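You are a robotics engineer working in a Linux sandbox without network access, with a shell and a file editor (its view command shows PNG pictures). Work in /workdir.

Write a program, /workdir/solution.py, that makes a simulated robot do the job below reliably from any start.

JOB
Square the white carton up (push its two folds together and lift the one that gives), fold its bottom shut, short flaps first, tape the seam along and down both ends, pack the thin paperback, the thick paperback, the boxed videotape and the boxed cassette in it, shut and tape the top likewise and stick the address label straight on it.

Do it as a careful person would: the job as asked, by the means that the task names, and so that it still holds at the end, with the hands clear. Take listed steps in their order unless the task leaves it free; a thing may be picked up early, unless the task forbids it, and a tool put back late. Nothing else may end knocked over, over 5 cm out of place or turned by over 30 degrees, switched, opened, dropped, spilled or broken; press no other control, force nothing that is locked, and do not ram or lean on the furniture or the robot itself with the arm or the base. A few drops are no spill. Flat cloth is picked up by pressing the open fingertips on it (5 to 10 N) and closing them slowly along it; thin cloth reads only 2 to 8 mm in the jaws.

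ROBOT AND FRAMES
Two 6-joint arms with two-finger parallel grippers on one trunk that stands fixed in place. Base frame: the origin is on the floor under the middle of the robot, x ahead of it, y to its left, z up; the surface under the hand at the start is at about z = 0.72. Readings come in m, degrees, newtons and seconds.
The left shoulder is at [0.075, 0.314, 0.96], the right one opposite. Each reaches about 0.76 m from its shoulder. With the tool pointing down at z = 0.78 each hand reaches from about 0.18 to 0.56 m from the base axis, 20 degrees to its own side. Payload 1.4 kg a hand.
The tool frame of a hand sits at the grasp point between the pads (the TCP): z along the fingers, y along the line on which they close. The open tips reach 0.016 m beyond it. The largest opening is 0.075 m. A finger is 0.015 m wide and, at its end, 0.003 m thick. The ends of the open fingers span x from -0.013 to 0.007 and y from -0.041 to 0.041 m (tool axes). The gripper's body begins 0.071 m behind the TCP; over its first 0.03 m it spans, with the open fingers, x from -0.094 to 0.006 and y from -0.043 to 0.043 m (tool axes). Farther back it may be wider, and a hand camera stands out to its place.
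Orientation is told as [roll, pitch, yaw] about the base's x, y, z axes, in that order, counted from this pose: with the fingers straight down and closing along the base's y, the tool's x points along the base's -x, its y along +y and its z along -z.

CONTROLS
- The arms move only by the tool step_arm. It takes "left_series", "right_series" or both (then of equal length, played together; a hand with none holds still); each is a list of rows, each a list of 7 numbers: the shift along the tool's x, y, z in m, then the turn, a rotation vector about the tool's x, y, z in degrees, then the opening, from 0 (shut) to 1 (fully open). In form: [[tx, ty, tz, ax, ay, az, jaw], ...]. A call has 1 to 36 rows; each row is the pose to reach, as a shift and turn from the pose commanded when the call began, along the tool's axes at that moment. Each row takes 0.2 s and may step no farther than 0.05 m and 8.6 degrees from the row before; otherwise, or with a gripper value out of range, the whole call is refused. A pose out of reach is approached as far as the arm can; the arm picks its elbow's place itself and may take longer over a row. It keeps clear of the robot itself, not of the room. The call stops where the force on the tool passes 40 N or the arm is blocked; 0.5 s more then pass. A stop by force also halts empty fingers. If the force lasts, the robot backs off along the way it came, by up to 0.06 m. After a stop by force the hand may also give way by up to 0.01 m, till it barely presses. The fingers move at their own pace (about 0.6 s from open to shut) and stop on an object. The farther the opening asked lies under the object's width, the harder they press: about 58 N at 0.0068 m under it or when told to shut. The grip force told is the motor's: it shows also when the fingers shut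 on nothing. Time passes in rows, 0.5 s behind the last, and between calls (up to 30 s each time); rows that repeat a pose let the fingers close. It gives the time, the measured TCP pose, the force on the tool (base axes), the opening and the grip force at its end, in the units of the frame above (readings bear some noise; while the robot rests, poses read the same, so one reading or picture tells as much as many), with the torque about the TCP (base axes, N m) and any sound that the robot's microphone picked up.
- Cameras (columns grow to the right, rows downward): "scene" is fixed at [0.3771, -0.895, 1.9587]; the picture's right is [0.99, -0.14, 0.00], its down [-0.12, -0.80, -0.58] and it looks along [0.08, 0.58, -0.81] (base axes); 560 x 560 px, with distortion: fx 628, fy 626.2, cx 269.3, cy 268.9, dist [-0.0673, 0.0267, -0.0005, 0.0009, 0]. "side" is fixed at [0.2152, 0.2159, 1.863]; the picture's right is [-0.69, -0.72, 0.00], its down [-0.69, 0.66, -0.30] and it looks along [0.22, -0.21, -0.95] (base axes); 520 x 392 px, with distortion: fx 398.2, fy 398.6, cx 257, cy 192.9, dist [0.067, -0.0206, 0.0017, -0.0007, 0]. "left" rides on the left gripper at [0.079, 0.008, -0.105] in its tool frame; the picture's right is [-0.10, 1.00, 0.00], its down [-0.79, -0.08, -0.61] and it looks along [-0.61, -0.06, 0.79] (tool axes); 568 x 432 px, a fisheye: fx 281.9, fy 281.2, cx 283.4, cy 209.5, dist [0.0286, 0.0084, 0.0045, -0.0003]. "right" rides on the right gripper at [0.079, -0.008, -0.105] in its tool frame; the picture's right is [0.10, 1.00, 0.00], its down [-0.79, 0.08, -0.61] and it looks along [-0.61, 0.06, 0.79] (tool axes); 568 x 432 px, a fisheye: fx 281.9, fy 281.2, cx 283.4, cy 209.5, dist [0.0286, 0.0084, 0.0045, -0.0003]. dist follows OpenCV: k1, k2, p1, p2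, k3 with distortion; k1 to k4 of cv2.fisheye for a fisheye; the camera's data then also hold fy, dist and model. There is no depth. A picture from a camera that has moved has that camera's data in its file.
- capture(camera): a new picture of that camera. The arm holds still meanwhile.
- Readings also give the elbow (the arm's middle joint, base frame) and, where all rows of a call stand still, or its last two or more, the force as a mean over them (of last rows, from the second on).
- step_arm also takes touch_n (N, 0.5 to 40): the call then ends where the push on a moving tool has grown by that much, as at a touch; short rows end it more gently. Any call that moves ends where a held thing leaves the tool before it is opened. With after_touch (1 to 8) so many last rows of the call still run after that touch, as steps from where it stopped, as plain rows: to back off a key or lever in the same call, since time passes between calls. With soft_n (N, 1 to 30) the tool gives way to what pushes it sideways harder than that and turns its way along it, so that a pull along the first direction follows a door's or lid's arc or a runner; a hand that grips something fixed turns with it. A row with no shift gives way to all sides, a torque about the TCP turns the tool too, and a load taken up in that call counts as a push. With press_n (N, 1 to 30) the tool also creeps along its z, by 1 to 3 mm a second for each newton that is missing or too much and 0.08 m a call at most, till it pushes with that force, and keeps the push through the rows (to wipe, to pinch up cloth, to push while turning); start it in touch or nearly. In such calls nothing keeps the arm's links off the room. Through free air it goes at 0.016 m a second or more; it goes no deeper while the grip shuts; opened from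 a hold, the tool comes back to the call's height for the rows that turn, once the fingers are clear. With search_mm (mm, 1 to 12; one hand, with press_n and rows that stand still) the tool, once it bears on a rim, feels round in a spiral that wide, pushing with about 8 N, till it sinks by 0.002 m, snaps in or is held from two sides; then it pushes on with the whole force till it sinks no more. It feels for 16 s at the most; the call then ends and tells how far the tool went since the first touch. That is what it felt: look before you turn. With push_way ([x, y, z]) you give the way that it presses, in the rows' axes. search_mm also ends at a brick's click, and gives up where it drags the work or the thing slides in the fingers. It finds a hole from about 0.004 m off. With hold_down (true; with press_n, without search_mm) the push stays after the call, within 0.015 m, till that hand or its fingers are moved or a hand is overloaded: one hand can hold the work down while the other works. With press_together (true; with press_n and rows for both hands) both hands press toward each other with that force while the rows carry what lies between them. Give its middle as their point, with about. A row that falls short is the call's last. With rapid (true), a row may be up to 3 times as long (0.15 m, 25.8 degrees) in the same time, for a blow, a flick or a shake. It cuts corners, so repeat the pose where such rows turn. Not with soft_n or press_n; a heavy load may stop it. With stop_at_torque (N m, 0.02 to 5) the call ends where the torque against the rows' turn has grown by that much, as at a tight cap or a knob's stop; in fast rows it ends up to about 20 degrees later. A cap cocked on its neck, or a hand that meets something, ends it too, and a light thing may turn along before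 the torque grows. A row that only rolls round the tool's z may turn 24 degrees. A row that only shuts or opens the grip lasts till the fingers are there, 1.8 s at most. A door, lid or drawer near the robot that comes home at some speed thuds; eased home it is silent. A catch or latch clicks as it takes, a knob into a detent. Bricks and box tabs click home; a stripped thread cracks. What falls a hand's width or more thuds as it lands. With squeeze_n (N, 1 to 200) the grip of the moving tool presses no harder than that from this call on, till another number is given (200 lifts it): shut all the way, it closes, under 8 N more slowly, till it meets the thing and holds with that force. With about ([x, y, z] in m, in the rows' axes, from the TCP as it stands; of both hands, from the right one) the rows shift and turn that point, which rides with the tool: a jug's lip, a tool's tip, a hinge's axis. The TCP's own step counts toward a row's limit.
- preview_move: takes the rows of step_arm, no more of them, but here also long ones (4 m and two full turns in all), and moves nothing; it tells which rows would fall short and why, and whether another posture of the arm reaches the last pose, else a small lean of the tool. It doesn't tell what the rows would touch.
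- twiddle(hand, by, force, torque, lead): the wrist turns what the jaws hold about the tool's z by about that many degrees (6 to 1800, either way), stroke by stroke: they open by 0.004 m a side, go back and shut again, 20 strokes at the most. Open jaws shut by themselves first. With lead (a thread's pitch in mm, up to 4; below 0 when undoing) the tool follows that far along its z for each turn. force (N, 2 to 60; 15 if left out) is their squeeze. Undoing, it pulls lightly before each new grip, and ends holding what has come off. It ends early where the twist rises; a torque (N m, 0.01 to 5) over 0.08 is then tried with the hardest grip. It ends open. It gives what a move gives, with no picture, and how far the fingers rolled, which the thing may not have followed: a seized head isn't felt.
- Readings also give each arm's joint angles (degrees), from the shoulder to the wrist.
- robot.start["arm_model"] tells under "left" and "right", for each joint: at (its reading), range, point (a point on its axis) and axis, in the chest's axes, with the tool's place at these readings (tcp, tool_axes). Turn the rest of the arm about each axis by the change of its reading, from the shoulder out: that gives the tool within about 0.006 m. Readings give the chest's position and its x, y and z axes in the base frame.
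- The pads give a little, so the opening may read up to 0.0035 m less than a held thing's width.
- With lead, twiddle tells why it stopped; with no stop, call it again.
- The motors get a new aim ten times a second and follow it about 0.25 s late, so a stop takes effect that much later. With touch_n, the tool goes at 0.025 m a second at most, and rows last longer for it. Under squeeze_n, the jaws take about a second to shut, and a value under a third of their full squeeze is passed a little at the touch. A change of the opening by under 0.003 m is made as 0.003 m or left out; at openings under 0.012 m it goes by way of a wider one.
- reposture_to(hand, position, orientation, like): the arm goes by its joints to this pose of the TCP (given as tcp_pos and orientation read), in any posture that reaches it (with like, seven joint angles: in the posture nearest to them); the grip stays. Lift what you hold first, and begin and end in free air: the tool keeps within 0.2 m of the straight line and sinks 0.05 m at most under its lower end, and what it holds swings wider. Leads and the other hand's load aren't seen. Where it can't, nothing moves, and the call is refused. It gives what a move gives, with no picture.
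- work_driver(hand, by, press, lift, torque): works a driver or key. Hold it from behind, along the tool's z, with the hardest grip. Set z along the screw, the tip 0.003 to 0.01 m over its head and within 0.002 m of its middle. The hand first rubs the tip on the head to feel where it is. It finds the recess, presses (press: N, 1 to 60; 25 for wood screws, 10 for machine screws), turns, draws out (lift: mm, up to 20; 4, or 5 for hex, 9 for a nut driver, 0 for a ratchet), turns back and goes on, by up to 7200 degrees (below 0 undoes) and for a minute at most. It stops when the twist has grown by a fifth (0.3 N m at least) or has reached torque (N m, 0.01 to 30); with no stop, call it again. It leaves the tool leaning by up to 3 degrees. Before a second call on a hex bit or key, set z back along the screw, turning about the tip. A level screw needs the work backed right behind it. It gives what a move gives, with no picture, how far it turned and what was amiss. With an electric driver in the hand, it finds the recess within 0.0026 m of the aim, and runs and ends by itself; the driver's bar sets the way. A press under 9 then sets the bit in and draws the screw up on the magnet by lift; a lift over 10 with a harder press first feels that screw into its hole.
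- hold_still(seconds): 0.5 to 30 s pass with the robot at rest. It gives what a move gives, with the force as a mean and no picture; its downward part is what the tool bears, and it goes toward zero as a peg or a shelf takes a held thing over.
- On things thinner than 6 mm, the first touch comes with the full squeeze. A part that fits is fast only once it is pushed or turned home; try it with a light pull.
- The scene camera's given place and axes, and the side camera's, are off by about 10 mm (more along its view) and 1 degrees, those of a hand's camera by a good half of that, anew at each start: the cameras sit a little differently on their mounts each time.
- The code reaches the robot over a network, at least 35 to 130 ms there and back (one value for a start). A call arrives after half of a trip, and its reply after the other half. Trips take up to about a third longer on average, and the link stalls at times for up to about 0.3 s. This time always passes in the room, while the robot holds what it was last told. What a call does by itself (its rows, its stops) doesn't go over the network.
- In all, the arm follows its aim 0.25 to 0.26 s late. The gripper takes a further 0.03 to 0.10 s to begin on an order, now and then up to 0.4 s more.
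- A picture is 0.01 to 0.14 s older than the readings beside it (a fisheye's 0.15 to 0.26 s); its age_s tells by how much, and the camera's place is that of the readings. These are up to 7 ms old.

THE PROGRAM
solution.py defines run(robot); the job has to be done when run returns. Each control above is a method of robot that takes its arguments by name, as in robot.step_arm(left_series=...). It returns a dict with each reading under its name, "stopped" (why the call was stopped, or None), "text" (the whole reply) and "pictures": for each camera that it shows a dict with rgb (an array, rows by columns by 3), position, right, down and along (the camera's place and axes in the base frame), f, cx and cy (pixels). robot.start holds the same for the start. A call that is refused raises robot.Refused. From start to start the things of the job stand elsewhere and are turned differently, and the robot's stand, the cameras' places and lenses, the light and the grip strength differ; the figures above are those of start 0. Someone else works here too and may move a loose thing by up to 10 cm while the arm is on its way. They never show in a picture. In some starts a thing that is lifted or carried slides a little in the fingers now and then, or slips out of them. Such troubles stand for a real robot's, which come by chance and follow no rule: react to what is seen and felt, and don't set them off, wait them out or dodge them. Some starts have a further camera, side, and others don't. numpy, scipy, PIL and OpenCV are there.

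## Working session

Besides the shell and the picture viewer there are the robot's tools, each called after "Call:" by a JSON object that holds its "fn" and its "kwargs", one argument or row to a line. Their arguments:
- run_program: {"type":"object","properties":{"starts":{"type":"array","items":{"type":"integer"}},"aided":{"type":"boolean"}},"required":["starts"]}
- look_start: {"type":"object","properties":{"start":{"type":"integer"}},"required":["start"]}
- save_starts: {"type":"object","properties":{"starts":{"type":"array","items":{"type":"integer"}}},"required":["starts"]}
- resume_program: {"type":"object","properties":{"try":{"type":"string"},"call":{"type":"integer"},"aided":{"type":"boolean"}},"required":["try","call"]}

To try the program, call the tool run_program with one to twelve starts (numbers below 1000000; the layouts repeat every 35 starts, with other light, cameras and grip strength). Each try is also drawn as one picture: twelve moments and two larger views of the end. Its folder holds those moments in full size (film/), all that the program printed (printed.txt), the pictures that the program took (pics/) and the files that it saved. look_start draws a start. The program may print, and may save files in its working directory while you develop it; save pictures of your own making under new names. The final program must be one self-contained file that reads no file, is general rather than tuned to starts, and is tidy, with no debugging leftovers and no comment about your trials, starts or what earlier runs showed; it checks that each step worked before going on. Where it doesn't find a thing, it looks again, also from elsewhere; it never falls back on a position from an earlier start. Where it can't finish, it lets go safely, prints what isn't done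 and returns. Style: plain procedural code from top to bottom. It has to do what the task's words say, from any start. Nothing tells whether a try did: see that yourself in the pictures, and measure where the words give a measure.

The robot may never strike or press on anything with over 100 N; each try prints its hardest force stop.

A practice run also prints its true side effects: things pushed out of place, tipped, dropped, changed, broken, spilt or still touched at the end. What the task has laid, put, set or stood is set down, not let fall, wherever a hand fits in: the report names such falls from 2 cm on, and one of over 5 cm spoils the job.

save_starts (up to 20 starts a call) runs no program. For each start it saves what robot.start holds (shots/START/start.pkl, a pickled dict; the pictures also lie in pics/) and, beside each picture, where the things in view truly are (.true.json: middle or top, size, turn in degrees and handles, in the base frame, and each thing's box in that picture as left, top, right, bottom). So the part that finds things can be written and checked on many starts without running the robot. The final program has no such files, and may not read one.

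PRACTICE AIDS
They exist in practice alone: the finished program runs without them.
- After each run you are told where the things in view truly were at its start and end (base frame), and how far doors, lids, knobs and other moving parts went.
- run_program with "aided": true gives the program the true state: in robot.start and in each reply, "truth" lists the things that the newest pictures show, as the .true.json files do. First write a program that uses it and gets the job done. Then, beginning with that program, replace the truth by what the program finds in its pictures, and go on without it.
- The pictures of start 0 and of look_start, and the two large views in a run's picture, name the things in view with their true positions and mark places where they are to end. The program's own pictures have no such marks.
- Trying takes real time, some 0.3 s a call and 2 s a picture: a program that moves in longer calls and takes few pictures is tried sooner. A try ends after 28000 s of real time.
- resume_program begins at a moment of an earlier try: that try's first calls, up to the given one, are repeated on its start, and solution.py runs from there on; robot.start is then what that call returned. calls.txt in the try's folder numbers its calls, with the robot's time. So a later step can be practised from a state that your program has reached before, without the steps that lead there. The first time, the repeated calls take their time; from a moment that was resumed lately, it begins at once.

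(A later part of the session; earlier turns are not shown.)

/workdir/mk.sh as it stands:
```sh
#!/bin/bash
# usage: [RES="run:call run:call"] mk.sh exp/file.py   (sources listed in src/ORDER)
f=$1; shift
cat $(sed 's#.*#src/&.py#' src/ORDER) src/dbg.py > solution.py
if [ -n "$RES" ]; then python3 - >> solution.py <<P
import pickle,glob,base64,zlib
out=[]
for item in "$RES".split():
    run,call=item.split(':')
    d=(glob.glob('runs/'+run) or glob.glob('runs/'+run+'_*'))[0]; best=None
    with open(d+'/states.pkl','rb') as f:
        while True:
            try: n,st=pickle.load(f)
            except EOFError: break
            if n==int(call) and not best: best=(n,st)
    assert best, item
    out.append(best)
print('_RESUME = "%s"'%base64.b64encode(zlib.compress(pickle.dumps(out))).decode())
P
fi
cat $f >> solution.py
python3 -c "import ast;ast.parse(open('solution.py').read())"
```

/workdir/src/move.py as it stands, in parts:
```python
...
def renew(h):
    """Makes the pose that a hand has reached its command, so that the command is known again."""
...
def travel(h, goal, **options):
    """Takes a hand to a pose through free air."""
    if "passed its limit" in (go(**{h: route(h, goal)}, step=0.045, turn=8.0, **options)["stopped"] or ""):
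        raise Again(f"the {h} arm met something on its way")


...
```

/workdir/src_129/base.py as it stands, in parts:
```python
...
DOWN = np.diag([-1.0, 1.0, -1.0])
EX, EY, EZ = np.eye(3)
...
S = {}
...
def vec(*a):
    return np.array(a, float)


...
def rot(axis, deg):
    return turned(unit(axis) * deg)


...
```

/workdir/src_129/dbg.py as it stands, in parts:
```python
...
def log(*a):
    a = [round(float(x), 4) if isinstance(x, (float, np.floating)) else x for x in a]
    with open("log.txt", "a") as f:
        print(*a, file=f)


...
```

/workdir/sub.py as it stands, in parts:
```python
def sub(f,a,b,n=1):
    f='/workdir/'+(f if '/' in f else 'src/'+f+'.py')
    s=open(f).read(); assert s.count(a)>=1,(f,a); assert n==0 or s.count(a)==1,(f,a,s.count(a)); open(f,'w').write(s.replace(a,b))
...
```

```bash
cd /workdir && cat src/ORDER && wc -l src/*.py && cat src/move.py
```

```text
base
move
cam
calib
see
carton
things
square
stand
fold
gun
tape
turn
pack
label
   213 src/base.py
    95 src/calib.py
    75 src/cam.py
   129 src/carton.py
   219 src/dbg.py
   185 src/fold.py
   180 src/gun.py
    91 src/label.py
    48 src/main.py
   268 src/move.py
   250 src/pack.py
    96 src/see.py
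   272 src/square.py
   130 src/stand.py
   166 src/tape.py
   142 src/things.py
    72 src/turn.py
  2631 total


# ---------------------------------------------------------------- moving

def note(r):
    """Keeps a reply, and where the hands truly are."""
    S["last"], S["heard"] = r, S.get("heard", "") + r["text"].partition("heard:")[2]
    for h in HANDS:
        m = S[h]
        m["read"] = np.array(r[h + "_joint angles"])[JOINTS]
        m["width"], m["force"] = r[h + "_width"], np.array(r[h + "_wrist_force"])
        m["lag"] = m.get("sent", m["read"]) - m["read"]
        place(h)
    return r


def place(h):
    m = S[h]
    m["q"] = m["read"] + m["offset"] + droop(h, m["read"]) - FLEX / SOFT * m["lag"]
    m["p"], m["R"] = forward(h, m["q"])[:2]


def stay(h):
    """Follows the robot when it makes the pose that it has reached its command."""
    m = S[h]
    m["sent"] = m["read"]
    m["aim"] = forward(h, m["read"] + m["offset"] + droop(h, m["read"]))[:2]


def renew(h):
    """Makes the pose that a hand has reached its command, so that the command is known again."""
    r = S["last"]
    try:
        r = S["robot"].reposture_to(hand=h, position=r[h + "_tcp_pos"], orientation=r[h + "_orientation"], like=r[h + "_joint angles"])
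    except S["robot"].Refused:
        return
    stay(h)
    note(r)
    S[h]["unsure"] = False


def begin(robot):
    S["robot"] = robot
    S["room"] = {"table": [box((0.6, 0, TABLE - 0.05), (0.75, 2, 0.1))], "trunk": [box((-0.035, 0, 0.665), (0.41, 0.92, 0.41))]}
    S["fixed"] = [name for name in robot.start["pictures"] if name not in HANDS]
    S.update({name: {} for name in S["fixed"]})
    load_arms(robot.start)
    note(robot.start)
    for h in HANDS:
        stay(h)
        S[h].update(jaw=min(1.0, S[h]["width"] / 0.075), load=[], weight=None, unsure=False)


def blend(a, b, t):
    return a[0] + t * (b[0] - a[0]), a[1] @ Rotation.from_rotvec(t * Rotation.from_matrix(a[1].T @ b[1]).as_rotvec()).as_matrix()


def within_reach(h, p, R, margin=4.0):
    """The axes R, rolled and pitched as little as needed for the arm to reach p."""
    q, room = solve(h, p, R)
    if room >= margin:
        return R
    low, high = S[h]["range"][5] + S[h]["offset"][5]
    q[5] = np.clip(q[5], low + margin, high - margin)
    R = forward(h, q)[1]
    pitches = np.arange(-70, 71)
    across = unit(np.cross(EZ, p - S[h]["shoulder"]))
    choices = Rotation.from_rotvec(np.radians(pitches)[:, None] * across).as_matrix() @ R
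    return choices[np.argmax(np.minimum(solve(h, p, choices)[1], margin) - 0.1 * np.abs(pitches))]


def play(tracks, **options):
    """Runs rows of true (position, axes, jaw) for one or both hands."""
    for k in range(0, len(next(iter(tracks.values()))), 36):
        series, before = {}, {h: dict(S[h]) for h in tracks}
        for h, track in tracks.items():
            m = S[h]
            p0, R0 = forward(h, m["sent"])[:2]
            series[h + "_series"] = []
            for p, R, m["jaw"] in track[k:k + 36]:
                q = solve(h, p, R)[0]
                m["sent"], m["aim"] = q - m["offset"] - droop(h, q), (p, R)
                if m["weight"]:
                    m["sent"] = m["sent"] + give(h, q, m["weight"][0] * EZ, p + R @ m["weight"][1])
                p, R = forward(h, m["sent"])[:2]
                series[h + "_series"].append(np.r_[R0.T @ (p - p0), rotvec(R0.T @ R), m["jaw"]].tolist())
        try:
            r = S["robot"].step_arm(**series, **options)
        except S["robot"].Refused:
            for h in tracks:
                S[h].update(before[h])
            raise Again("a pose is beyond an arm")
        if not r["stopped"] and "out of reach" in r["text"]:
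            r["stopped"] = "out of reach"
        for h in (HANDS if "passed its limit" in r["stopped"] else tracks) if r["stopped"] else ():
            S[h]["read"] = np.array(r[h + "_joint angles"])[JOINTS]
            stay(h)
        note(r)
        for h in HANDS:
            S[h]["unsure"] |= bool(r["stopped"]) and "passed its limit" not in r["stopped"]
            if S[h]["load"] and (S[h]["width"] < 0.008 or f"({h} hand): the held thing left" in (r["stopped"] or "")):
                S[h].update(load=[], weight=None)
                raise Dropped(f"the {h} hand lost what it held")
        if r["stopped"]:
            done = k + int(re.search(r"row (\d+)|$", r["stopped"])[1] or 36)
            if "left the tool" in r["stopped"] and done < len(track):
                return go(**{h: track[done:] for h, track in tracks.items()}, **options)
            break
    return r


def rows(ways, step, turn):
    """Cuts lists of way points, one list for each hand, into rows that are short enough."""
    now = {h: (*S[h]["aim"], S[h]["jaw"]) for h in ways}
    tracks = {h: [] for h in ways}
    for k in range(max(len(w) for w in ways.values())):
        to = {}
        for h, w in ways.items():
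            given = (tuple(w[k]) + (None, None))[:3] if k < len(w) else (None, None, None)
            to[h] = tuple(old if new is None else new for old, new in zip(now[h], given))
        n = max(max(1, math.ceil(np.linalg.norm(to[h][0] - now[h][0]) / step - 1e-6),
                    math.ceil(np.linalg.norm(rotvec(now[h][1].T @ to[h][1])) / turn - 1e-6)) for h in ways)
        for h in ways:
            tracks[h] += [(*blend(now[h], to[h], (i + 1) / n), to[h][2]) for i in range(n)]
        now = to
    return tracks


def go(left=None, right=None, step=0.03, turn=7.0, rest=0, **options):
    """Moves through lists of way points (position, axes, jaw); None keeps a part as it is."""
    ways = {h: w if isinstance(w, list) else [w] for h, w in (("left", left), ("right", right)) if w is not None}
    tracks = {h: [(p, within_reach(h, p, R), jaw) for p, R, jaw in track] for h, track in rows(ways, step, turn).items()}
    return play({h: track + track[-1:] * rest for h, track in rows(tracks, 0.047, 8.1).items()}, **options)


def other(h):
    return HANDS[1 - HANDS.index(h)]


def obstacles(*without):
    return [b for name, boxes in S["room"].items() if name not in without for b in boxes]


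def route(h, goal, margin=0.025):
    """Way points to a pose along straight lines of the joints, with a detour where something is in the way."""
    widest = max(S[h]["jaw"], goal[2])
    fellow = arm_balls(other(h), *S[other(h)]["aim"], S[other(h)]["jaw"])[::2]

    def clearance(q, jaw):
        balls = arm_balls(h, *forward(h, q)[:2], jaw, q)
        return vec(*[gap(balls, boxes) for boxes in S["room"].values()], between(balls[::2], fellow) - 0.02)

    def joints(p, R, up=0.0, back=0.0):
        p = p + up * EZ + back * unit((S[h]["shoulder"] - p) * vec(1, 1, 0))
        low, high = S[h]["range"].T + S[h]["offset"]
        return np.clip(solve(h, p, within_reach(h, p, R, 8))[0], low + 5, high - 5)

    a, b = S[h]["aim"], (goal[0], within_reach(h, *goal[:2]))
    qa, qb = solve(h, *a)[0], solve(h, *b)[0]
    ca, cb = clearance(qa, widest), clearance(qb, goal[2])
    detours = [[]]
    for up, back in ((0.04, 0), (0.08, 0), (0.08, 0.06), (0.13, 0.03), (0.13, 0.1), (0.2, 0.06), (0.2, 0.14), (0.27, 0.1)):
        ua, ub = joints(*a, up, back * 0.5), joints(*b, up, back * 0.5)
        detours += [[ub], [ua], [ua, ub], [ua, joints(*blend(a, b, 0.5), up * 1.3, back), ub]]
    best = (-1.0, None)
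    for via in detours:
        stops = [qa] + via + [qb]
        path = np.vstack([np.linspace(p, q, 2 + int(np.abs(q - p).max() / 5))[1:] for p, q in zip(stops, stops[1:])])
        worst = 0.0
        for i in np.random.default_rng(0).permutation(len(path)):
            need = np.minimum(ca + 0.0006 * np.abs(path[i] - qa).max(), cb + 0.0006 * np.abs(path[i] - qb).max())
            worst = min(worst, *(clearance(path[i], widest if i < 4 else goal[2]) - np.minimum(need, margin)))
            if worst < best[0]:
                break
        if worst > best[0]:
            best = (worst, path)
        if worst > -0.002:
            break
    return [forward(h, q)[:2] + (goal[2],) for q in best[1][:-1]] + [b + (goal[2],)]


def travel(h, goal, **options):
    """Takes a hand to a pose through free air."""
    if "passed its limit" in (go(**{h: route(h, goal)}, step=0.045, turn=8.0, **options)["stopped"] or ""):
        raise Again(f"the {h} arm met something on its way")


def finger(p, R, jaw, side=0):
    """The way point that puts the outer corner of one finger's end (side 1 or -1), or the point between both, at p."""
    return np.asarray(p) - R @ vec(0.001, side * (jaw * 0.0375 + 0.0023), 0.016), R, jaw


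def finger_now(h, side=0):
    return S[h]["p"] + S[h]["R"] @ vec(0.001, side * (S[h]["width"] / 2 + 0.0023), 0.016)


def moved(way, shift, jaw=None):
    return way[0] + shift, way[1], way[2] if jaw is None else jaw


def ease(h, ways, *without):
    """How well a hand can take way points: the least of its room in the joints (3 mm a degree) and its gap to things."""
    least, boxes = 1.0, obstacles(*without)
    for p, R, jaw in ways:
        q, room = solve(h, p, R)
        if room < 0:
            return room / 1000
        least = min(least, room / 300, gap(arm_balls(h, p, R, jaw, q), boxes))
    return least


def leaning(h, way, force, at=None):
    """The way point to command so that the hand stays at `way` while it pushes with `force` at the point `at`."""
    p, R = way[:2]
    q = solve(h, p, within_reach(h, p, R))[0]
    p0, R0 = forward(h, q)[:2]
    p1, R1 = forward(h, q + give(h, q, force, p + R @ FINGER_END if at is None else at))[:2]
    return (p + p1 - p0, R1 @ R0.T @ R) + tuple(way[2:])


def settle(most=0.025, times=2, **ways):
    """Commands beyond way points by what the soft arms lack, till the fingertips are there; after overshooting, by less."""
    lacked, gain = dict.fromkeys(ways, np.zeros(3)), dict.fromkeys(ways, 0.9)
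    for _ in range(times):
        moves = {}
        for h, (p, R, jaw) in ways.items():
            lack = p + R @ FINGER_END - S[h]["p"] - S[h]["R"] @ FINGER_END
            gain[h] *= 0.5 if lack @ lacked[h] < -0.4 * lacked[h] @ lacked[h] else 1
            beyond, lacked[h] = S[h]["aim"][0] + gain[h] * lack - p, lack
            if np.linalg.norm(lack) > 0.0025:
                moves[h] = (p + beyond * min(1.0, most / np.linalg.norm(beyond)), S[h]["aim"][1], jaw)
        if not moves or S["last"]["stopped"]:
            return
        go(**moves, step=0.003)


def reach_to(h, way, times=3, step=0.015):
    """Goes to a way point from near by, commanding beyond it by what the hand lacks."""
    m = S[h]
    lack = m["aim"][0] - m["p"] + (m["aim"][1] - m["R"]) @ FINGER_END
    go(**{h: moved(way, lack * vec(0.8, 0.8, 0))}, step=step, rest=1)
    settle(times=times, **{h: way})


def let_go(h, jaw, *shifts):
    """Opens a hand where it is, and draws it away."""
    S[h].update(load=[], weight=None)
    p, R = S[h]["aim"]
    go(**{h: [(p, R)] + [(p, R, jaw)] * 3 + [(p + shift,) for shift in shifts]}, step=0.02)


def withdraw():
    """Lets the hands go slack and lifts them off whatever they touch."""
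    for h in HANDS:
        go(**{h: (S[h]["p"], S[h]["R"])}, step=0.02)
        if not S[h]["load"]:
            let_go(h, min(1.0, S[h]["width"] / 0.075 + 0.25), 0.03 * (EZ - S[h]["R"][:, 2]))


def search(merit, starts, spread, tries=120):
    """The numbers near one of the starts that have the most merit, and that merit."""
    dice = np.random.default_rng(1)
    best = sorted(((merit(vec(*x)), vec(*x)) for x in starts), key=lambda b: -b[0])[:3]
    for k in range(tries):
        i = k % len(best) if k < 0.6 * tries else int(np.argmax([b[0] for b in best]))
        x = best[i][1] + dice.normal(size=len(spread)) * spread * (1.1 - k / tries) * (dice.random(len(spread)) < 0.7)
        best[i] = max(best[i], (merit(x), x), key=lambda b: b[0])
    return max(best, key=lambda b: b[0])[::-1]
```

```bash
cd /workdir && cat src/things.py && cat src/main.py
```

```text
# ---------------------------------------------------------------- the things on the table

BOARD = [(0.728, "warm", 1.0, oblong(0, 0, 0.34, 0.27)), (0.728, "warm", -1.0, oblong(0, 0, 0.326, 0.256))]
PLATE = [(RACK_FLOOR, "warm", 1.5, oblong(0, 0, 0.2, 0.205))]
RACK = PLATE + [spine(name, item["slot"]) for name, item in ITEMS.items()]
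HANDLE = 0.757


def standing(spot, parts):
    """Boxes (x, y, length, width, top) that stand on the table round a spot (place, turn)."""
    R = rot(EZ, spot[1])
    return [box(spot[0] + R @ vec(x, y, (top - TABLE) / 2), (length, width, top - TABLE), R) for x, y, length, width, top in parts]


def put(name, spot):
    """Notes where a thing stands, and the room that it takes."""
    S[name] = spot[:2]
    if name in ITEMS:
        length, width, height = ITEMS[name]["size"]
        parts = [(0, 0, length, width, RACK_FLOOR + height)]
    else:
        parts = {"gun": [(0, 0, 0.124, 0.025, 0.77), (0.06, 0, 0.025, 0.07, 0.786), (0.129, 0.027, 0.106, 0.06, 0.786),
                         (0.129, 0.027, 0.06, 0.106, 0.786), (0.205, -0.018, 0.085, 0.06, 0.786)],
                 "label": [(0.026, 0, 0.12, 0.118, 0.803)], "board": [(0, 0, 0.34, 0.27, 0.728)],
                 "rack": [(0, 0, 0.205, 0.2, 0.75)]}[name]
    S["room"][name] = standing(spot, parts)
    if name == "label":
        S["room"][name].append(box(spot[0] + 0.082 * EZ, (0.114, 0.076, 0.004), rot(EZ, spot[1])))


def beside(spot, x, y, z=0.0):
    return spot[0] + rot(EZ, spot[1]) @ vec(x, y, z)


def put_carton(c):
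    S["carton"], S["room"]["carton"] = c, panels(c)


def table_limits(cams):
    """Notes the table's near edge, and walls off what stands behind the bare table."""
    xs, ys = np.arange(0.15, 0.95, 0.01), np.arange(-0.4, 0.41, 0.05)
    points = xs[:, None, None] * EX + ys[:, None] * EY + TABLE * EZ
    votes = np.zeros(points.shape[:2], np.float32)
    for cam in cams:
        if cam["name"] in HANDS:
            red, seen = sample(cam, cv2.blur(paint(cam, "red"), (3, 3)), project(cam, points))
            votes += seen & (red - S[cam["name"]]["cast"] @ vec(1, -1, 0) < -0.13)
    covered = np.abs((points - S["carton"]["at"]) @ S["carton"]["R"])
    bare = (votes >= 2) | ((covered[..., 0] < 0.19) & (covered[..., 2] < 0.14))
    bare = bare & np.roll(bare, 1, 0)
    far = np.where(bare.any(0), xs[::-1][bare[::-1].argmax(0)], 0.6)
    S["room"]["far"] = [box((x + 0.105, y, TABLE + 0.17), (0.2, 0.05, 0.34)) for x, y in zip(far, ys) if x < 0.85]
    near = np.sort(np.where((votes >= 2).any(0), xs[(votes >= 2).argmax(0)], 1.0))
    S["edge"] = np.median(near[near < near[2] + 0.045])


def colour_casts(cams):
    """Takes each camera's idea of white from the flat carton."""
    c = S["carton"]
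    points = c["at"] + np.stack(np.meshgrid(np.linspace(-0.15, 0.15, 8), [0.005], np.linspace(-0.1, 0.1, 8)), -1)[0] @ c["R"].T
    for name in {cam["name"] for cam in cams}:
        samples = [sample(cam, cam["rgb"], project(cam, points)) for cam in cams if cam["name"] == name]
        colours = np.log(np.vstack([values[seen] for values, seen in samples] + [[(200, 200, 200)]]) + 8.0)
        S[name]["cast"] = np.clip(np.median(colours - colours.mean(1, keepdims=True), 0), -0.12, 0.12)


def viewpoint(h, target, sideways=0, least=0.3):
    """A way point from which a hand's camera sees a target clear of the fingers."""
    azimuth = heading(target - S[h]["shoulder"]) + sideways
    best = (-1, None)
    for far in least + np.arange(0, 0.21, 0.04):
        for tilt in range(-20, 46, 5):
            R = rot(EZ, azimuth) @ rot(EY, -tilt) @ DOWN
            way = (target - R @ (far * unit((-0.35, 0, 0.94)) + S[h]["mount"][0]), R, 1.0)
            merit = min(ease(h, [way]), 0.03) - 0.01 * far - 1e-5 * tilt
            best = max(best, (merit, way), key=lambda b: b[0])
    return best[1]


def view(h, target, sideways=0, least=0.3):
    travel(h, viewpoint(h, target, sideways, least), rest=1)
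    return look(h)


def aside(*hands):
    """Takes hands to their own sides, from where their cameras see the middle of the table."""
    for h in hands:
        side = (1, -1)[h == "right"]
        travel(h, (vec(0.3, side * 0.2, 1.0), rot(EZ, -40 * side) @ rot(EY, -30) @ DOWN, S[h]["jaw"]))
        if S[h]["unsure"]:
            renew(h)


def pictures(*hands):
    """New pictures of the fixed cameras and of these hands' cameras."""
    return [look(name) for name in S["fixed"] + list(hands)]


SHAPES = {"flat carton": (FLAT, 0.07), "gun": (GUN, 0.15), "label": (LABEL, 0.25), "board": (BOARD, 0.045), "rack": (RACK, 0.11)}


def spot_of(name, cams, centre, reach, yaw=0, turn=180, hands=HANDS):
    """Where a thing is; if it doesn't stand out in the pictures, the hands look for it from other sides."""
    shapes, enough = SHAPES[name]
    for h, sideways in [(h, sideways) for sideways in (0, 30, -30) for h in hands] + [(None, 0)]:
        at, found, contrast = find(cams, shapes, centre, reach, yaw, turn)
        log("   find", name, at[:2].round(3), round(found, 1), round(contrast, 2))
        if contrast > enough * (1 if h else 0.7):
            return at, wrapped(found)
        if h:
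            cams, reach = cams + [view(h, vec(*centre[:2], TABLE), sideways)], max(reach, 0.15)
    raise Trouble(f"the {name} is not found")


def has_moved(name, spot, cams, better=1.25):
    """Whether a thing stands out much better somewhere else than where it was."""
    here = contrast_at(cams, SHAPES[name][0], spot[0], 0.008, spot[1] + vec(-3, 0, 3), 0.004)[2]
    return contrast_at(cams, SHAPES[name][0], spot[0], 0.12, spot[1] + np.arange(-30, 31, 3), 0.004)[2] > better * here


def put_rack(spot):
    """Notes where the rack stands with the items that are still in it, and how it looks with them."""
    put("rack", spot)
    for name in S.setdefault("racked", list(ITEMS)):
        put(name, (beside(spot, 0, ITEMS[name]["slot"]), spot[1]))
    SHAPES["rack"] = PLATE + [spine(name, ITEMS[name]["slot"]) for name in S["racked"]], 0.05 + 0.025 * len(S["racked"])


def find_things():
    for _ in range(2):
        cams = survey()
        if calibrate(cams):
            break
    put_carton(lying(*spot_of("flat carton", cams, (0.5, 0.05), 0.3), 2))
    colour_casts(cams)
    table_limits(cams)
    put("board", spot_of("board", cams, (0.47, -0.36), 0.2, 0, 45, ["right"]))
    put("gun", spot_of("gun", cams, S["board"][0], 0.2, hands=["right"]))
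    put("label", spot_of("label", cams, S["board"][0], 0.2, S["board"][1], 90, ["right"]))
    put_rack(spot_of("rack", cams, (0.5, 0.35), 0.28, hands=["left"]))


# ---------------------------------------------------------------- the job

def shut_and_tape(end, depth):
    return [(f"crease the near {end} flap", crease_near_flap), (f"fold the short {end} flaps", lambda: fold_three_flaps(depth)),
            (f"fold the long {end} flaps", crease_last_flap), (f"tape the {end}", tape_seam)]


STEPS = [("find the things", find_things), ("square the carton up", square_up), ("stand the carton bottom up", stand_up),
         *shut_and_tape("bottom", 0.024), ("lay the carton down", lay_down), ("stand the carton on its bottom", stand_up),
         *[(f"pack the {name}", pack_next) for name in ITEMS], *shut_and_tape("top", 0.012),
         ("put the tape gun back", return_gun), ("stick the label on", stick_label)]


def attempt(step):
    """Does a step, and begins it anew as long as that may help."""
    for tries_left in (3, 2, 1, 0):
        try:
            return step()
        except Again as why:
            log("   AGAIN", why)
            if not tries_left:
                raise
            withdraw()


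def give_up():
    """Sets down what the hands hold, and takes them clear."""
    for step in (withdraw, return_item, lambda: "gun's place" in S and return_gun(), lambda: aside(*HANDS)):
        try:
            step()
        except (Trouble, S["robot"].Refused) as why:
            print(f"While letting go: {why}.")


def run(robot):
    begin(robot)
    for k, (name, step) in enumerate(STEPS):
        if skip(k): continue
        try:
            attempt(step)
        except (Trouble, robot.Refused) as why:
            log("   TROUBLE", why)
            print(f"Stopped: {why}. Not done: {', '.join(name for name, _ in STEPS[k:])}.")
            return give_up()
        passed(k, name)
    print("The carton is packed, taped and labelled.")
```

```bash
cd /workdir && cat sub.py && cat anom.sh && grep -n "aside(" src/*.py && grep -n "renew(" src/*.py
```

```text
def sub(f,a,b,n=1):
    f='/workdir/'+(f if '/' in f else 'src/'+f+'.py')
    s=open(f).read(); assert s.count(a)>=1,(f,a); assert n==0 or s.count(a)==1,(f,a,s.count(a)); open(f,'w').write(s.replace(a,b))
def between_(f,a,b,new):
    f='/workdir/'+(f if '/' in f else 'src/'+f+'.py')
    s=open(f).read(); i=s.index(a); j=s.index(b,i+1) if b else len(s); open(f,'w').write(s[:i]+new+s[j:])
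#!/bin/bash
# anomalies of the runs matching a glob
for d in $(ls -d runs/${1}* | sort -t t -k3 -n); do echo "== $d"
grep -E "AGAIN|TROUBLE|!!|brown|locate again|showing|~~" $d/log.txt | grep -vE "~~.*heard: (rip|snap|, )*'|row 3 .left hand.: the held thing left" | sed -E "s/np.float64\(([0-9.]{1,4})[0-9]*\)/\1/g; s/  +/ /g" | sed -E "s/step_arm stopped in //; s/the force on the tool //; s/; the commanded.*//" | cut -c1-${W:-170} | tr '\n' '|'; echo; done
src/fold.py:133:        aside("right")
src/gun.py:143:        aside("right")
src/main.py:30:    for step in (withdraw, return_item, lambda: "gun's place" in S and return_gun(), lambda: aside(*HANDS)):
src/square.py:92:    aside(*HANDS)
src/square.py:235:    aside(*HANDS)
src/stand.py:38:    aside(*HANDS)
src/stand.py:51:            aside(h)
src/tape.py:148:            aside(h)
src/things.py:87:def aside(*hands):
src/move.py:30:def renew(h):
src/things.py:93:            renew(h)
```

```bash
cd /workdir && python3 - <<'E'
exec(open('sub.py').read())
sub('things','''        travel(h, (vec(0.3, side * 0.2, 1.0), rot(EZ, -40 * side) @ rot(EY, -30) @ DOWN, S[h]["jaw"]))
        if S[h]["unsure"]:
            renew(h)
''','''        way = (vec(0.3, side * 0.2, 1.0), rot(EZ, -40 * side) @ rot(EY, -30) @ DOWN, S[h]["jaw"])
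        travel(h, way)
        astray = np.abs(S[h]["lag"]).max() > 4.5 and not S[h]["load"]
        if S[h]["unsure"] or astray:
            log("   renew", h, S[h]["lag"].round(1))
            renew(h)
        if astray:
            travel(h, way)
''')
E
cat src/stand.py src/square.py
```

```text
# ---------------------------------------------------------------- keeping track of the carton

WORK, TAPING, FACING = (0.44, -0.03, 130), (0.435, -0.04, 135), (0.41, -0.02, 86)


def apart(a, b, near, turn):
    """Whether two states of the carton differ by more than a distance or a turn."""
    return np.linalg.norm(a["at"] - b["at"]) > near or abs(wrapped(heading(a["R"][:, 0]) - heading(b["R"][:, 0]))) > turn


def best_fit(cams, guesses, **freedom):
    """The guess that fits the pictures best, near by or else farther off."""
    fits = [fit_carton(cams, guesses[0], **freedom)]
    if fits[0]["seen"] < 0.65:
        fits += [search_carton(cams, guess) for guess in guesses]
    return max(fits, key=lambda fit: fit["seen"])


def watch(*hands, flaps=None):
    """Looks at the carton without moving, and tells whether it is where it was."""
    old = S["carton"]
    if flaps is not None:
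        old["flaps"][0] = flaps
    cams = pictures(*hands)
    new, near = best_fit(cams, [old]), fit_carton(cams, old, shift=0.005, turn=2, reaches=(8, 6, 4, 3))
    if apart(new, near, 0.007, 3) and new["seen"] < near["seen"] + 0.1:
        new = near
    if new["seen"] > 0.5:
        put_carton(new)
    return new["seen"] > 0.4 and not apart(old, new, 0.014, 6)


def locate(*others):
    """Takes both hands aside and finds the carton, as it was last told or as one of the other guesses."""
    guesses = [S["carton"], *others]
    aside(*HANDS)
    cams = pictures(*HANDS)
    for sideways in (0, 25, -25, None):
        c = best_fit(cams, guesses, shift=0.03, turn=10, shear=6)
        if c["seen"] > 0.45:
            S["cams"] = cams
            return put_carton(c)
        if sideways is None:
            raise Trouble("the carton is not found")
        log("   locate again", c["seen"])
        cams = []
        for h in HANDS:
            cams.append(view(h, guesses[0]["at"], sideways, 0.34))
            aside(h)
        cams += pictures()


def approach(**ways):
    """Takes hands to way points by the carton, and makes sure that it is still there."""
    for h, way in ways.items():
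        travel(h, way)
    old = S["carton"]
    if not watch(*[h for h in HANDS if h not in ways]):
        raise Again("the carton was moved")
    put_carton(old)


# ---------------------------------------------------------------- standing the carton up

def upright(x, y, azimuth, like):
    """A carton like the given one, standing on the end that is not worked on."""
    below = FLAP if like["flaps"][1].max() < 45 else CARD
    return carton(vec(x, y, TABLE + below + HIGH / 2), rot(EZ, azimuth), like["shear"], like["flaps"])


def carton_balls(c):
    return np.c_[rims(c).reshape(-1, 3)[::3], np.zeros(256)]


def work_spot(c, wish=WORK):
    """The carton standing where both hands can work on it."""
    things = obstacles("table", "carton")

    def merit(x):
        return min(gap(carton_balls(upright(*x, c)), things), 0.025) - np.abs(x - wish) @ (0.3, 0.2, 0.002)
    return upright(*search(merit, [wish], (0.01, 0.015, 2), 40)[0], c)


def stand_up():
    """Takes the lying carton by its upper long flap, carries it hanging, sets its far edge down and tips it over that edge."""
    locate()
    c = S["carton"]
    goal = work_spot(c)
    turn = wrapped(heading(-goal["R"][:, 0]) - heading(c["R"][:, 0]))
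    foot = vec(0, -WIDE / 2 - CARD, TABLE - goal["at"][2])
    first, last = c["at"] + c["R"] @ foot, goal["at"] + goal["R"] @ (foot * vec(1, -1, 1))

    def posed(tilt, bend=0.0):
        s = min(1.0, tilt / 55)
        R = rot(EZ, turn * s * s) @ rot(c["R"][:, 0], -tilt) @ c["R"]
        edge = first + (last - first) * s * (2 - s) + np.interp(tilt, (0, 25, 55, 62), (0, 0.015, 0.012, 0.001)) * EZ
        return carton(edge - R @ foot, R, c["shear"], c["flaps"] + np.array([[0, -bend * (1 - s), 0, 0], [0] * 4]))

    def grip(x, tilt):
        now = posed(tilt, x[2])
        hinge, along, up, out = flap(now, 1, now["flaps"][0, 1])
        return hinge + 0.045 * up + x[0] * along + out * CARD / 2, axes(-cosd(x[1]) * up - sind(x[1]) * along, y=out), 0.0

    def before(x, back):
        p, R, _ = grip(x, 0)
        return p - 0.018 * R[:, 1] - back * R[:, 2], R, 1.0

    def merit(x):
        ways = [before(x, 0.07)] + [grip(x, tilt) for tilt in (0, 30, 55, 90)]
        to_short_flaps = gap(arm_balls("left", *before(x, 0)), panels(c)[4:7:2])
        return min(ease("left", ways, "carton"), to_short_flaps - 0.008, 0.025) - np.abs(x - (0.03, 40, 28)) @ (0.1, 2e-4, 4e-4)
    x, room = search(merit, [(0.03, 40, 28), (0.01, 28, 28)], (0.015, 8, 4), 80)
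    log("   stand", x, room, goal["at"], heading(goal["R"][:, 0]), min(gap(carton_balls(posed(t)), obstacles("table", "carton")) for t in range(0, 91, 6)))
    approach(left=before(x, 0.08))
    go(left=before(x, 0), right=(S["right"]["aim"][0] + vec(0, -0.17, 0.04),), step=0.015, rest=1)
    p, R, _ = grip(x, 0)
    go(left=[(p - share * 0.018 * R[:, 1], R, jaw) for share, jaw in ((0.6, 0.6), (0.3, 0.3), (0, 0.1), (0, 0))], rest=2, squeeze_n=200)
    log("   width", S["left"]["width"])
    if S["left"]["width"] < 0.001:
        raise Again("the carton's flap is not gripped")
    go(left=[grip(x, tilt) for tilt in (10, 20, 30, 40, 48, 55, 62, 70, 80, 90)], step=0.02, turn=5, rest=2)
    (p, R, _), jaw = grip(x, 90), min(1.0, S["left"]["width"] / 0.075 + 0.33)
    go(left=[(p, R, jaw - 0.2), (p, R, jaw), (p, R, jaw), (p - 0.08 * R[:, 2],)], step=0.02)
    put_carton(goal)
    locate(c)
    check("stood")
    if S["carton"]["R"][2, 2] < 0.9:
        raise Again("the carton is not stood up")


# ---------------------------------------------------------------- squaring the carton up

FOLD = 0.187
LEANS = (20, 25)
BITES = [(0.0034, 0.0084), (0.0034, 0.0084), (0.0028, 0.0076), (0.004, 0.0092), (0.0034, 0.0084), (0.0034, 0.0084)]
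STRADDLE = (0.0, 0.0146)


def fold_axes(yaw, lean, pitch):
    return rot(EZ, yaw + 90) @ rot(EX, lean) @ rot(EY, -pitch) @ DOWN


def bite_jaw(k, height):
    """The opening at which a leaning hand with one fingertip on the table has the other at the height of the crease."""
    return max(0.0, height / sind(LEANS[k]) - 0.0046) / 0.075


def fold_way(k, middle, yaw, pitch, height):
    """The way point that stands the left (0) or right (1) hand on the table beside its fold."""
    side, jaw = 2 * k - 1, k * bite_jaw(k, height)
    out = FOLD + 0.007 + (jaw * 0.075 + 0.0046) * cosd(LEANS[k])
    return finger(middle + rot(EZ, yaw) @ vec(side * out, 0, 0), fold_axes(yaw, side * LEANS[k], pitch), jaw, -side)


def flat_gap(at, yaw):
    """The least distance, seen from above, from the flat carton's rim to other things."""
    corners = np.c_[oblong(0, 0, 0.374, 0.276), np.full(4, TABLE)] @ rot(EZ, yaw).T + vec(at[0], at[1], 0)
    rim = np.vstack([line(a, b, 13, 0)[1:] for a, b in zip(corners, np.roll(corners, 1, 0))])
    return gap(rim, [(centre, half + EZ, R) for centre, half, R in obstacles("table", "carton")])


def room_to_square(at, yaw):
    """How much room there is to square the carton up at a place, the point between the hands, and the best pitch for each."""
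    d, along = rot(EZ, yaw).T[:2]
    rim = min(flat_gap(at, yaw) + 0.008, at[0] - FOLD * abs(d[0]) - 0.07 * abs(d[1]) - S["edge"])
    stances = []
    for offset in (0, -0.03):
        middle, hands = vec(at[0], at[1], TABLE) + offset * along, []
        for k, h in enumerate(HANDS):
            options = []
            for pitch in (0, 8, 16):
                later = (finger(middle - 0.045 * d, fold_axes(yaw, -34, pitch), 0, -1),
                         finger(middle + 0.17 * d + 0.15 * EZ, fold_axes(yaw, LEANS[1], pitch), 0.2, 1))[k]
                room = ease(h, [fold_way(k, middle, yaw, pitch, BITES[0][k]), later], "table", "carton")
                options.append((min(room, 0.024) - 1.5e-4 * pitch + 0.08 * offset, pitch))
            hands.append(max(options))
        stances.append((min(rim, hands[0][0], hands[1][0]), middle, (hands[0][1], hands[1][1])))
    return max(stances, key=lambda stance: stance[0])


def flat_spot():
    """The middle and the turn of the carton, as if it lay flat from its left fold on."""
    c = S["carton"]
    return (c["at"] + WIDE / 2 * (1 - cosd(c["shear"])) * c["R"][:, 0]) * vec(1, 1, 0) + TABLE * EZ, heading(c["R"][:, 0])


def slide_path(to):
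    """Places (x, y, turn) by which the flat carton can slide to another, and the least gap that it keeps on the way."""
    at, yaw = flat_spot()
    path = np.linspace((at[0], at[1], yaw), to, 3 + int(max(abs(to[2] - yaw) / 10, np.linalg.norm(to[:2] - at[:2]) / 0.03)))
    least = 0.012
    for x in path[1:-1]:
        room, y = max((min(flat_gap(x[:2] + (0, y), x[2]), 0.012) - 0.05 * abs(y), y) for y in (0, -0.01, 0.01, -0.02, 0.02, -0.03, 0.03))
        least, x[1] = min(least, room), x[1] + y
    return path, least


def place_to_square():
    """The roomiest place (x, y, turn) near by to which the flat carton can slide."""
    at, yaw = flat_spot()

    def merit(x):
        room = min(room_to_square(x[:2], x[2])[0], 0.02) - 0.02 * np.linalg.norm(x[:2] - at[:2]) - 4e-5 * abs(x[2] - yaw)
        return room + (1.5 * min(slide_path(x)[1] - 0.004, 0) if room > -0.01 else -0.1)
    lane = (S["rack"][0][1] + S["board"][0][1]) / 2
    starts = [(x, lane + y, w) for x in np.arange(0.36, 0.55, 0.02) for y in np.arange(-0.03, 0.05, 0.013) for w in range(-120, -59, 10)]
    return search(merit, [(at[0], at[1], yaw)] + [x for x in starts if flat_gap(x[:2], x[2]) > -0.008], (0.012, 0.008, 4), 250)[0]


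def flat_has_moved():
    if S["carton"]["shear"] > 10:
        return not watch()
    if not has_moved("flat carton", flat_spot(), pictures(*HANDS)):
        return False
    find_flat(*flat_spot())
    return True


def find_flat(at, yaw):
    aside(*HANDS)
    put_carton(lying(*spot_of("flat carton", pictures(*HANDS), at, 0.15, yaw, 60), 2))


def slide_flat(to):
    """Drags the flat carton toward a place with a fingertip of each hand pressed on it."""
    path = slide_path(to)[0]
    path = path[np.abs(path[:, 2] - path[0, 2]) < 56]
    paths = {}
    for h, side in zip(HANDS, (1, -1)):
        def ways(out, tilt):
            R = rot(EZ, heading(vec(*path[0, :2], 0) + side * 0.1 * EY - S[h]["shoulder"])) @ rot(EY, -tilt) @ DOWN
            return [finger(vec(x, y, TABLE) + rot(EZ, turn - path[:, 2].mean()) @ vec(0, side * out, 0.01), R, 0.0) for x, y, turn in path]
        paths[h] = max((ways(out, tilt) for tilt in (15, 25, 35) for out in (0.1, 0.085)), key=lambda w: min(ease(h, w, "table", "carton"), 0.02))
        travel(h, moved(paths[h][0], 0.05 * EZ))
    if flat_has_moved():
        return
    drag = {h: 3 * (ways[-1][0] - ways[0][0]) / (np.linalg.norm(ways[-1][0] - ways[0][0]) + 0.003) - 8 * EZ for h, ways in paths.items()}
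    go(**{h: [moved(ways[0], 0.01 * EZ), leaning(h, ways[0], -4 * EZ)] for h, ways in paths.items()}, step=0.015, rest=1)
    goals = {h: finger_now(h) + ways[-1][0] - ways[0][0] for h, ways in paths.items()}
    go(**{h: [leaning(h, way, drag[h]) for way in ways[1:]] for h, ways in paths.items()}, step=0.012, rest=1)
    for _ in range(2):
        lack = {h: (goals[h] - finger_now(h)) * vec(1, 1, 0) for h in HANDS}
        log("      drag", *[(np.round(1000 * lack[h][:2]), S[h]["force"]) for h in HANDS])
        go(**{h: (S[h]["aim"][0] + np.clip(lack[h], -0.015, 0.015),) for h in HANDS}, step=0.008, rest=1)
    go(**{h: [(S[h]["p"], S[h]["R"]), (S[h]["p"] + 0.05 * EZ,)] for h in HANDS}, step=0.02)
    log("   slid to", path[-1])
    find_flat(vec(*path[-1, :2], TABLE), path[-1, 2])


def feel_table(**ways):
    """Lowers the hands to way points in short steps, each till it bears on the table."""
    go(**{h: [moved(way, 0.015 * EZ), moved(way, 0.007 * EZ)] for h, way in ways.items()}, step=0.012, rest=1)
    for z in np.arange(5, -9, -1.5) / 1000:
        go(**{h: moved(way, z * EZ) for h, way in ways.items()})
        ways = {h: way for h, way in ways.items() if z > 0.004 or S[h]["force"][2] < 6.5}
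        if not ways:
            return


def span():
    return np.linalg.norm(finger_now("left", -1) - finger_now("right", 1))


def close_in(R, d, width):
    """Steers the left fingertips along just over the table till the carton is between both hands, and tells whether it is."""
    aim = finger_now("left", -1) + 0.0026 * EZ
    level = aim[2]
    for _ in range(24):
        go(left=finger(aim, R, 0.0, -1))
        tip = finger_now("left", -1)
        log("      in", np.round(1000 * vec((aim - tip) @ d, aim[2] - level, tip[2] - level, span()), 1), np.round([S["left"]["force"] @ d, S["left"]["force"][2]]))
        if S["last"]["stopped"] or span() < width - 0.012 or aim[2] < level - 0.012:
            return False
        if (aim - tip) @ d > 0.008 and span() < width + 0.008 and tip[2] > level - 0.002:
            return True
        aim = aim + 0.7 * (level - tip[2]) * EZ + 0.003 * (abs(level - tip[2]) < 0.0012) * d
    return False


def swung(shear, d):
    """How far the fold that gives has risen from where it lay."""
    return WIDE * ((cosd(shear) - 1) * d + (sind(shear) - sind(2)) * EZ)


def push_folds(middle, yaw, pitches, heights):
    """Pushes the folds together and lifts the one that gives till the carton is past square; gives where its left fold ends.
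    A flat carton is taken by both creases and slides toward the right hand; a half open one is pushed against the left."""
    d, first, flat = rot(EZ, yaw) @ EX, S["carton"]["shear"], heights != STRADDLE
    left, right = (fold_way(k, middle, yaw, pitches[k], heights[k]) for k in (0, 1))

    def width(shear):
        return np.linalg.norm((LONG + WIDE + 0.004) * d + swung(shear, d))

    def folds(shear, lift=0.002):
        shift = flat * np.interp(shear, (45, 90), (0, 0.14)) * d
        return staying + shift + flat * np.interp(shear, (40, 45, 85, 92), (0, 0.01, 0.01, 0.005)) * EZ, rising + shift + swung(shear, d) + lift * EZ

    def left_at(p, force, lean=LEANS[0]):
        return leaning("left", finger(p, fold_axes(yaw, -lean, pitches[0]), bite_jaw(0, heights[0]), -1), force)

    def right_at(p, force, lean=LEANS[1]):
        return leaning("right", finger(p, fold_axes(yaw, lean, pitches[1]), right[2], 1), force, p)

    def squeeze(*steps):
        pairs = [(folds(shear, lift), push, np.interp(shear, (45, 92), (20, 34))) for shear, push, lift in steps]
        return not go(left=[left_at(a, push * (unit(c - a) if flat else d - 0.5 * EZ), lean) for (a, c), push, lean in pairs],
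                      right=[right_at(c, push * unit(a - c)) for (a, c), push, _ in pairs], step=0.02, turn=5)["stopped"]

    def leave():
        fold = finger_now("left", -1)
        go(**{h: [(S[h]["p"] + 0.003 * EZ, S[h]["R"]), (S[h]["p"] - 0.06 * S[h]["R"][:, 2],)] for h in HANDS}, step=0.02)
        return fold
    if flat:
        feel_table(left=left, right=right)
        rising = finger_now("right", 1)
    else:
        for back in (0.025, 0.0):
            reach_to("right", moved(right, swung(first, d) - 0.031 * d + back * (EZ + 0.4 * d)))
        feel_table(left=left)
        rising = middle + (FOLD - 0.034) * d + 0.012 * EZ
    level = finger_now("left", -1)[2] + heights[0] - 0.0046 * sind(LEANS[0])
    log("   landed", np.round(1000 * (finger_now("left", 1)[2] - TABLE), 1), np.round(1000 * (finger_now("right", -1)[2] - TABLE), 1), S["left"]["force"][2], S["right"]["force"][2], pitches)
    if flat and not close_in(left[1], d, width(2)):
        return leave()
    staying = vec(*finger_now("left", -1)[:2], level)
    if flat:
        go(left=left_at(staying, 3 * d - 6 * EZ), rest=2)
        log("   planted", np.round(1000 * (finger_now("left", -1) - staying), 1), S["left"]["force"], span())
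        go(left=left_at(staying, 11 * d - 4 * EZ), right=right_at(rising, -8 * d - 3 * EZ), step=0.02, turn=5)
        log("   bitten", np.round(1000 * (finger_now("left", -1) - staying), 1), S["left"]["force"], span())
        if not squeeze(*[(2, push, 0.02) for push in (12, 14, 17, 20, 23)], (8, 25, 0.012), (15, 21, 0.005), (25, 14, 0.002), (40, 10, 0.002)):
            return leave()
        tt("40"); log("   span", span(), np.round(1000 * (finger_now("left", -1) - staying), 1))
        if not -0.027 < span() - width(40) < 0.011:
            squeeze((20, 10, 0), (2, 8, 0), (2, 0, 0))
            return leave()
    if not squeeze(*[(shear, 8, 0.002) for shear in ((45, 55, 65, 75, 85, 92) if flat else np.linspace(first, 92, 7))]):
        return leave()
    a, c = folds(92)
    log("   square", np.round(1000 * (finger_now("left", -1) - a), 1), S["left"]["force"], span()); tt("92")
    for sunk in np.arange(0, 0.011, 0.002):
        go(left=left_at(a, 0 * d, 34), right=right_at(c - sunk * EZ, -4 * d - 10 * EZ), step=0.01)
        log("   pressed", sunk, S["right"]["force"])
        if S["right"]["force"][2] > 2.5:
            break
    else:
        go(right=[right_at(c + swung(shear, d) - swung(92, d), -3 * d) for shear in (80, 65, 50, 35)], step=0.02)
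        return leave()
    go(left=[left_at(a - 0.03 * d + 0.02 * EZ, 0 * d, 30), left_at(a - 0.06 * d + 0.21 * EZ, 0 * d)])
    for shears in ((100, 110, 120, 130, 138), (141,), (144,)):
        go(right=[right_at(folds(shear)[1] - sunk * EZ, -4 * sind(shear) * d - 10 * EZ, 22 - (shear - 90) * 0.2) for shear in shears], step=0.02)
        log("   over", shears[-1], S["right"]["force"]); tt("over")
        if S["right"]["force"][2] > 14 or S["last"]["stopped"]:
            break
    note(S["robot"].hold_still(seconds=10))
    go(right=[right_at(folds(shear)[1], 0 * d, 12) for shear in range(135, 89, -9)], step=0.02)
    go(right=moved(S["right"]["aim"] + (None,), 0.02 * d + 0.06 * EZ))
    return a


def find_lying(fold, yaw):
    """Finds the carton near where its left fold was, however far it has opened."""
    aside(*HANDS)
    cams, d = pictures(*HANDS), rot(EZ, yaw) @ EX
    guesses = [lying(fold + (LONG + WIDE * cosd(shear)) / 2 * d, yaw, shear) for shear in (88, 65, 45, 25)]
    c = fit_carton(cams, guesses[0], shear=15)
    if c["seen"] < 0.65:
        fits = [fit_carton(cams, guess, 0.04, 10, 15, rise=0.01) for guess in guesses + [search_carton(cams, guess) for guess in guesses]]
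        c = max(fits, key=lambda fit: fit["seen"])
    log("   fit", c["at"], heading(c["R"][:, 0]), c["shear"], c["seen"]); tt("after")
    if c["seen"] > 0.6 and c["shear"] > 10:
        put_carton(c)
    else:
        find_flat(fold + FOLD * d, yaw)


def square_up():
    slides = 0
    for bite in BITES:
        for _ in range(7):
            at, yaw = flat_spot()
            room, middle, pitches = room_to_square(at, yaw)
            log("   room", room, at, yaw, middle - at, pitches)
            if room < 0.012 - 0.002 * slides and S["carton"]["shear"] < 10:
                to = place_to_square()
                if room_to_square(to[:2], to[2])[0] > room + 0.003:
                    slide_flat(to)
                    slides += 1
                    continue
            mark("placed")
            heights = bite if S["carton"]["shear"] < 10 else STRADDLE
            for k, h in enumerate(HANDS):
                rise = 0.05 * EZ + k * swung(S["carton"]["shear"], rot(EZ, yaw) @ EX)
                travel(h, moved(fold_way(k, middle, yaw, pitches[k], heights[k]), rise))
            if not flat_has_moved():
                find_lying(push_folds(middle, yaw, pitches, heights) + at - middle, yaw)
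                break
        if abs(S["carton"]["shear"] - 90) < 20:
            return
    raise Trouble("the carton is not squared up")
```

```bash
cd /workdir && ./mk.sh src/main.py && python3 -c "import ast;ast.parse(open('solution.py').read())" && wc -l solution.py
```

```text
2636 solution.py
```

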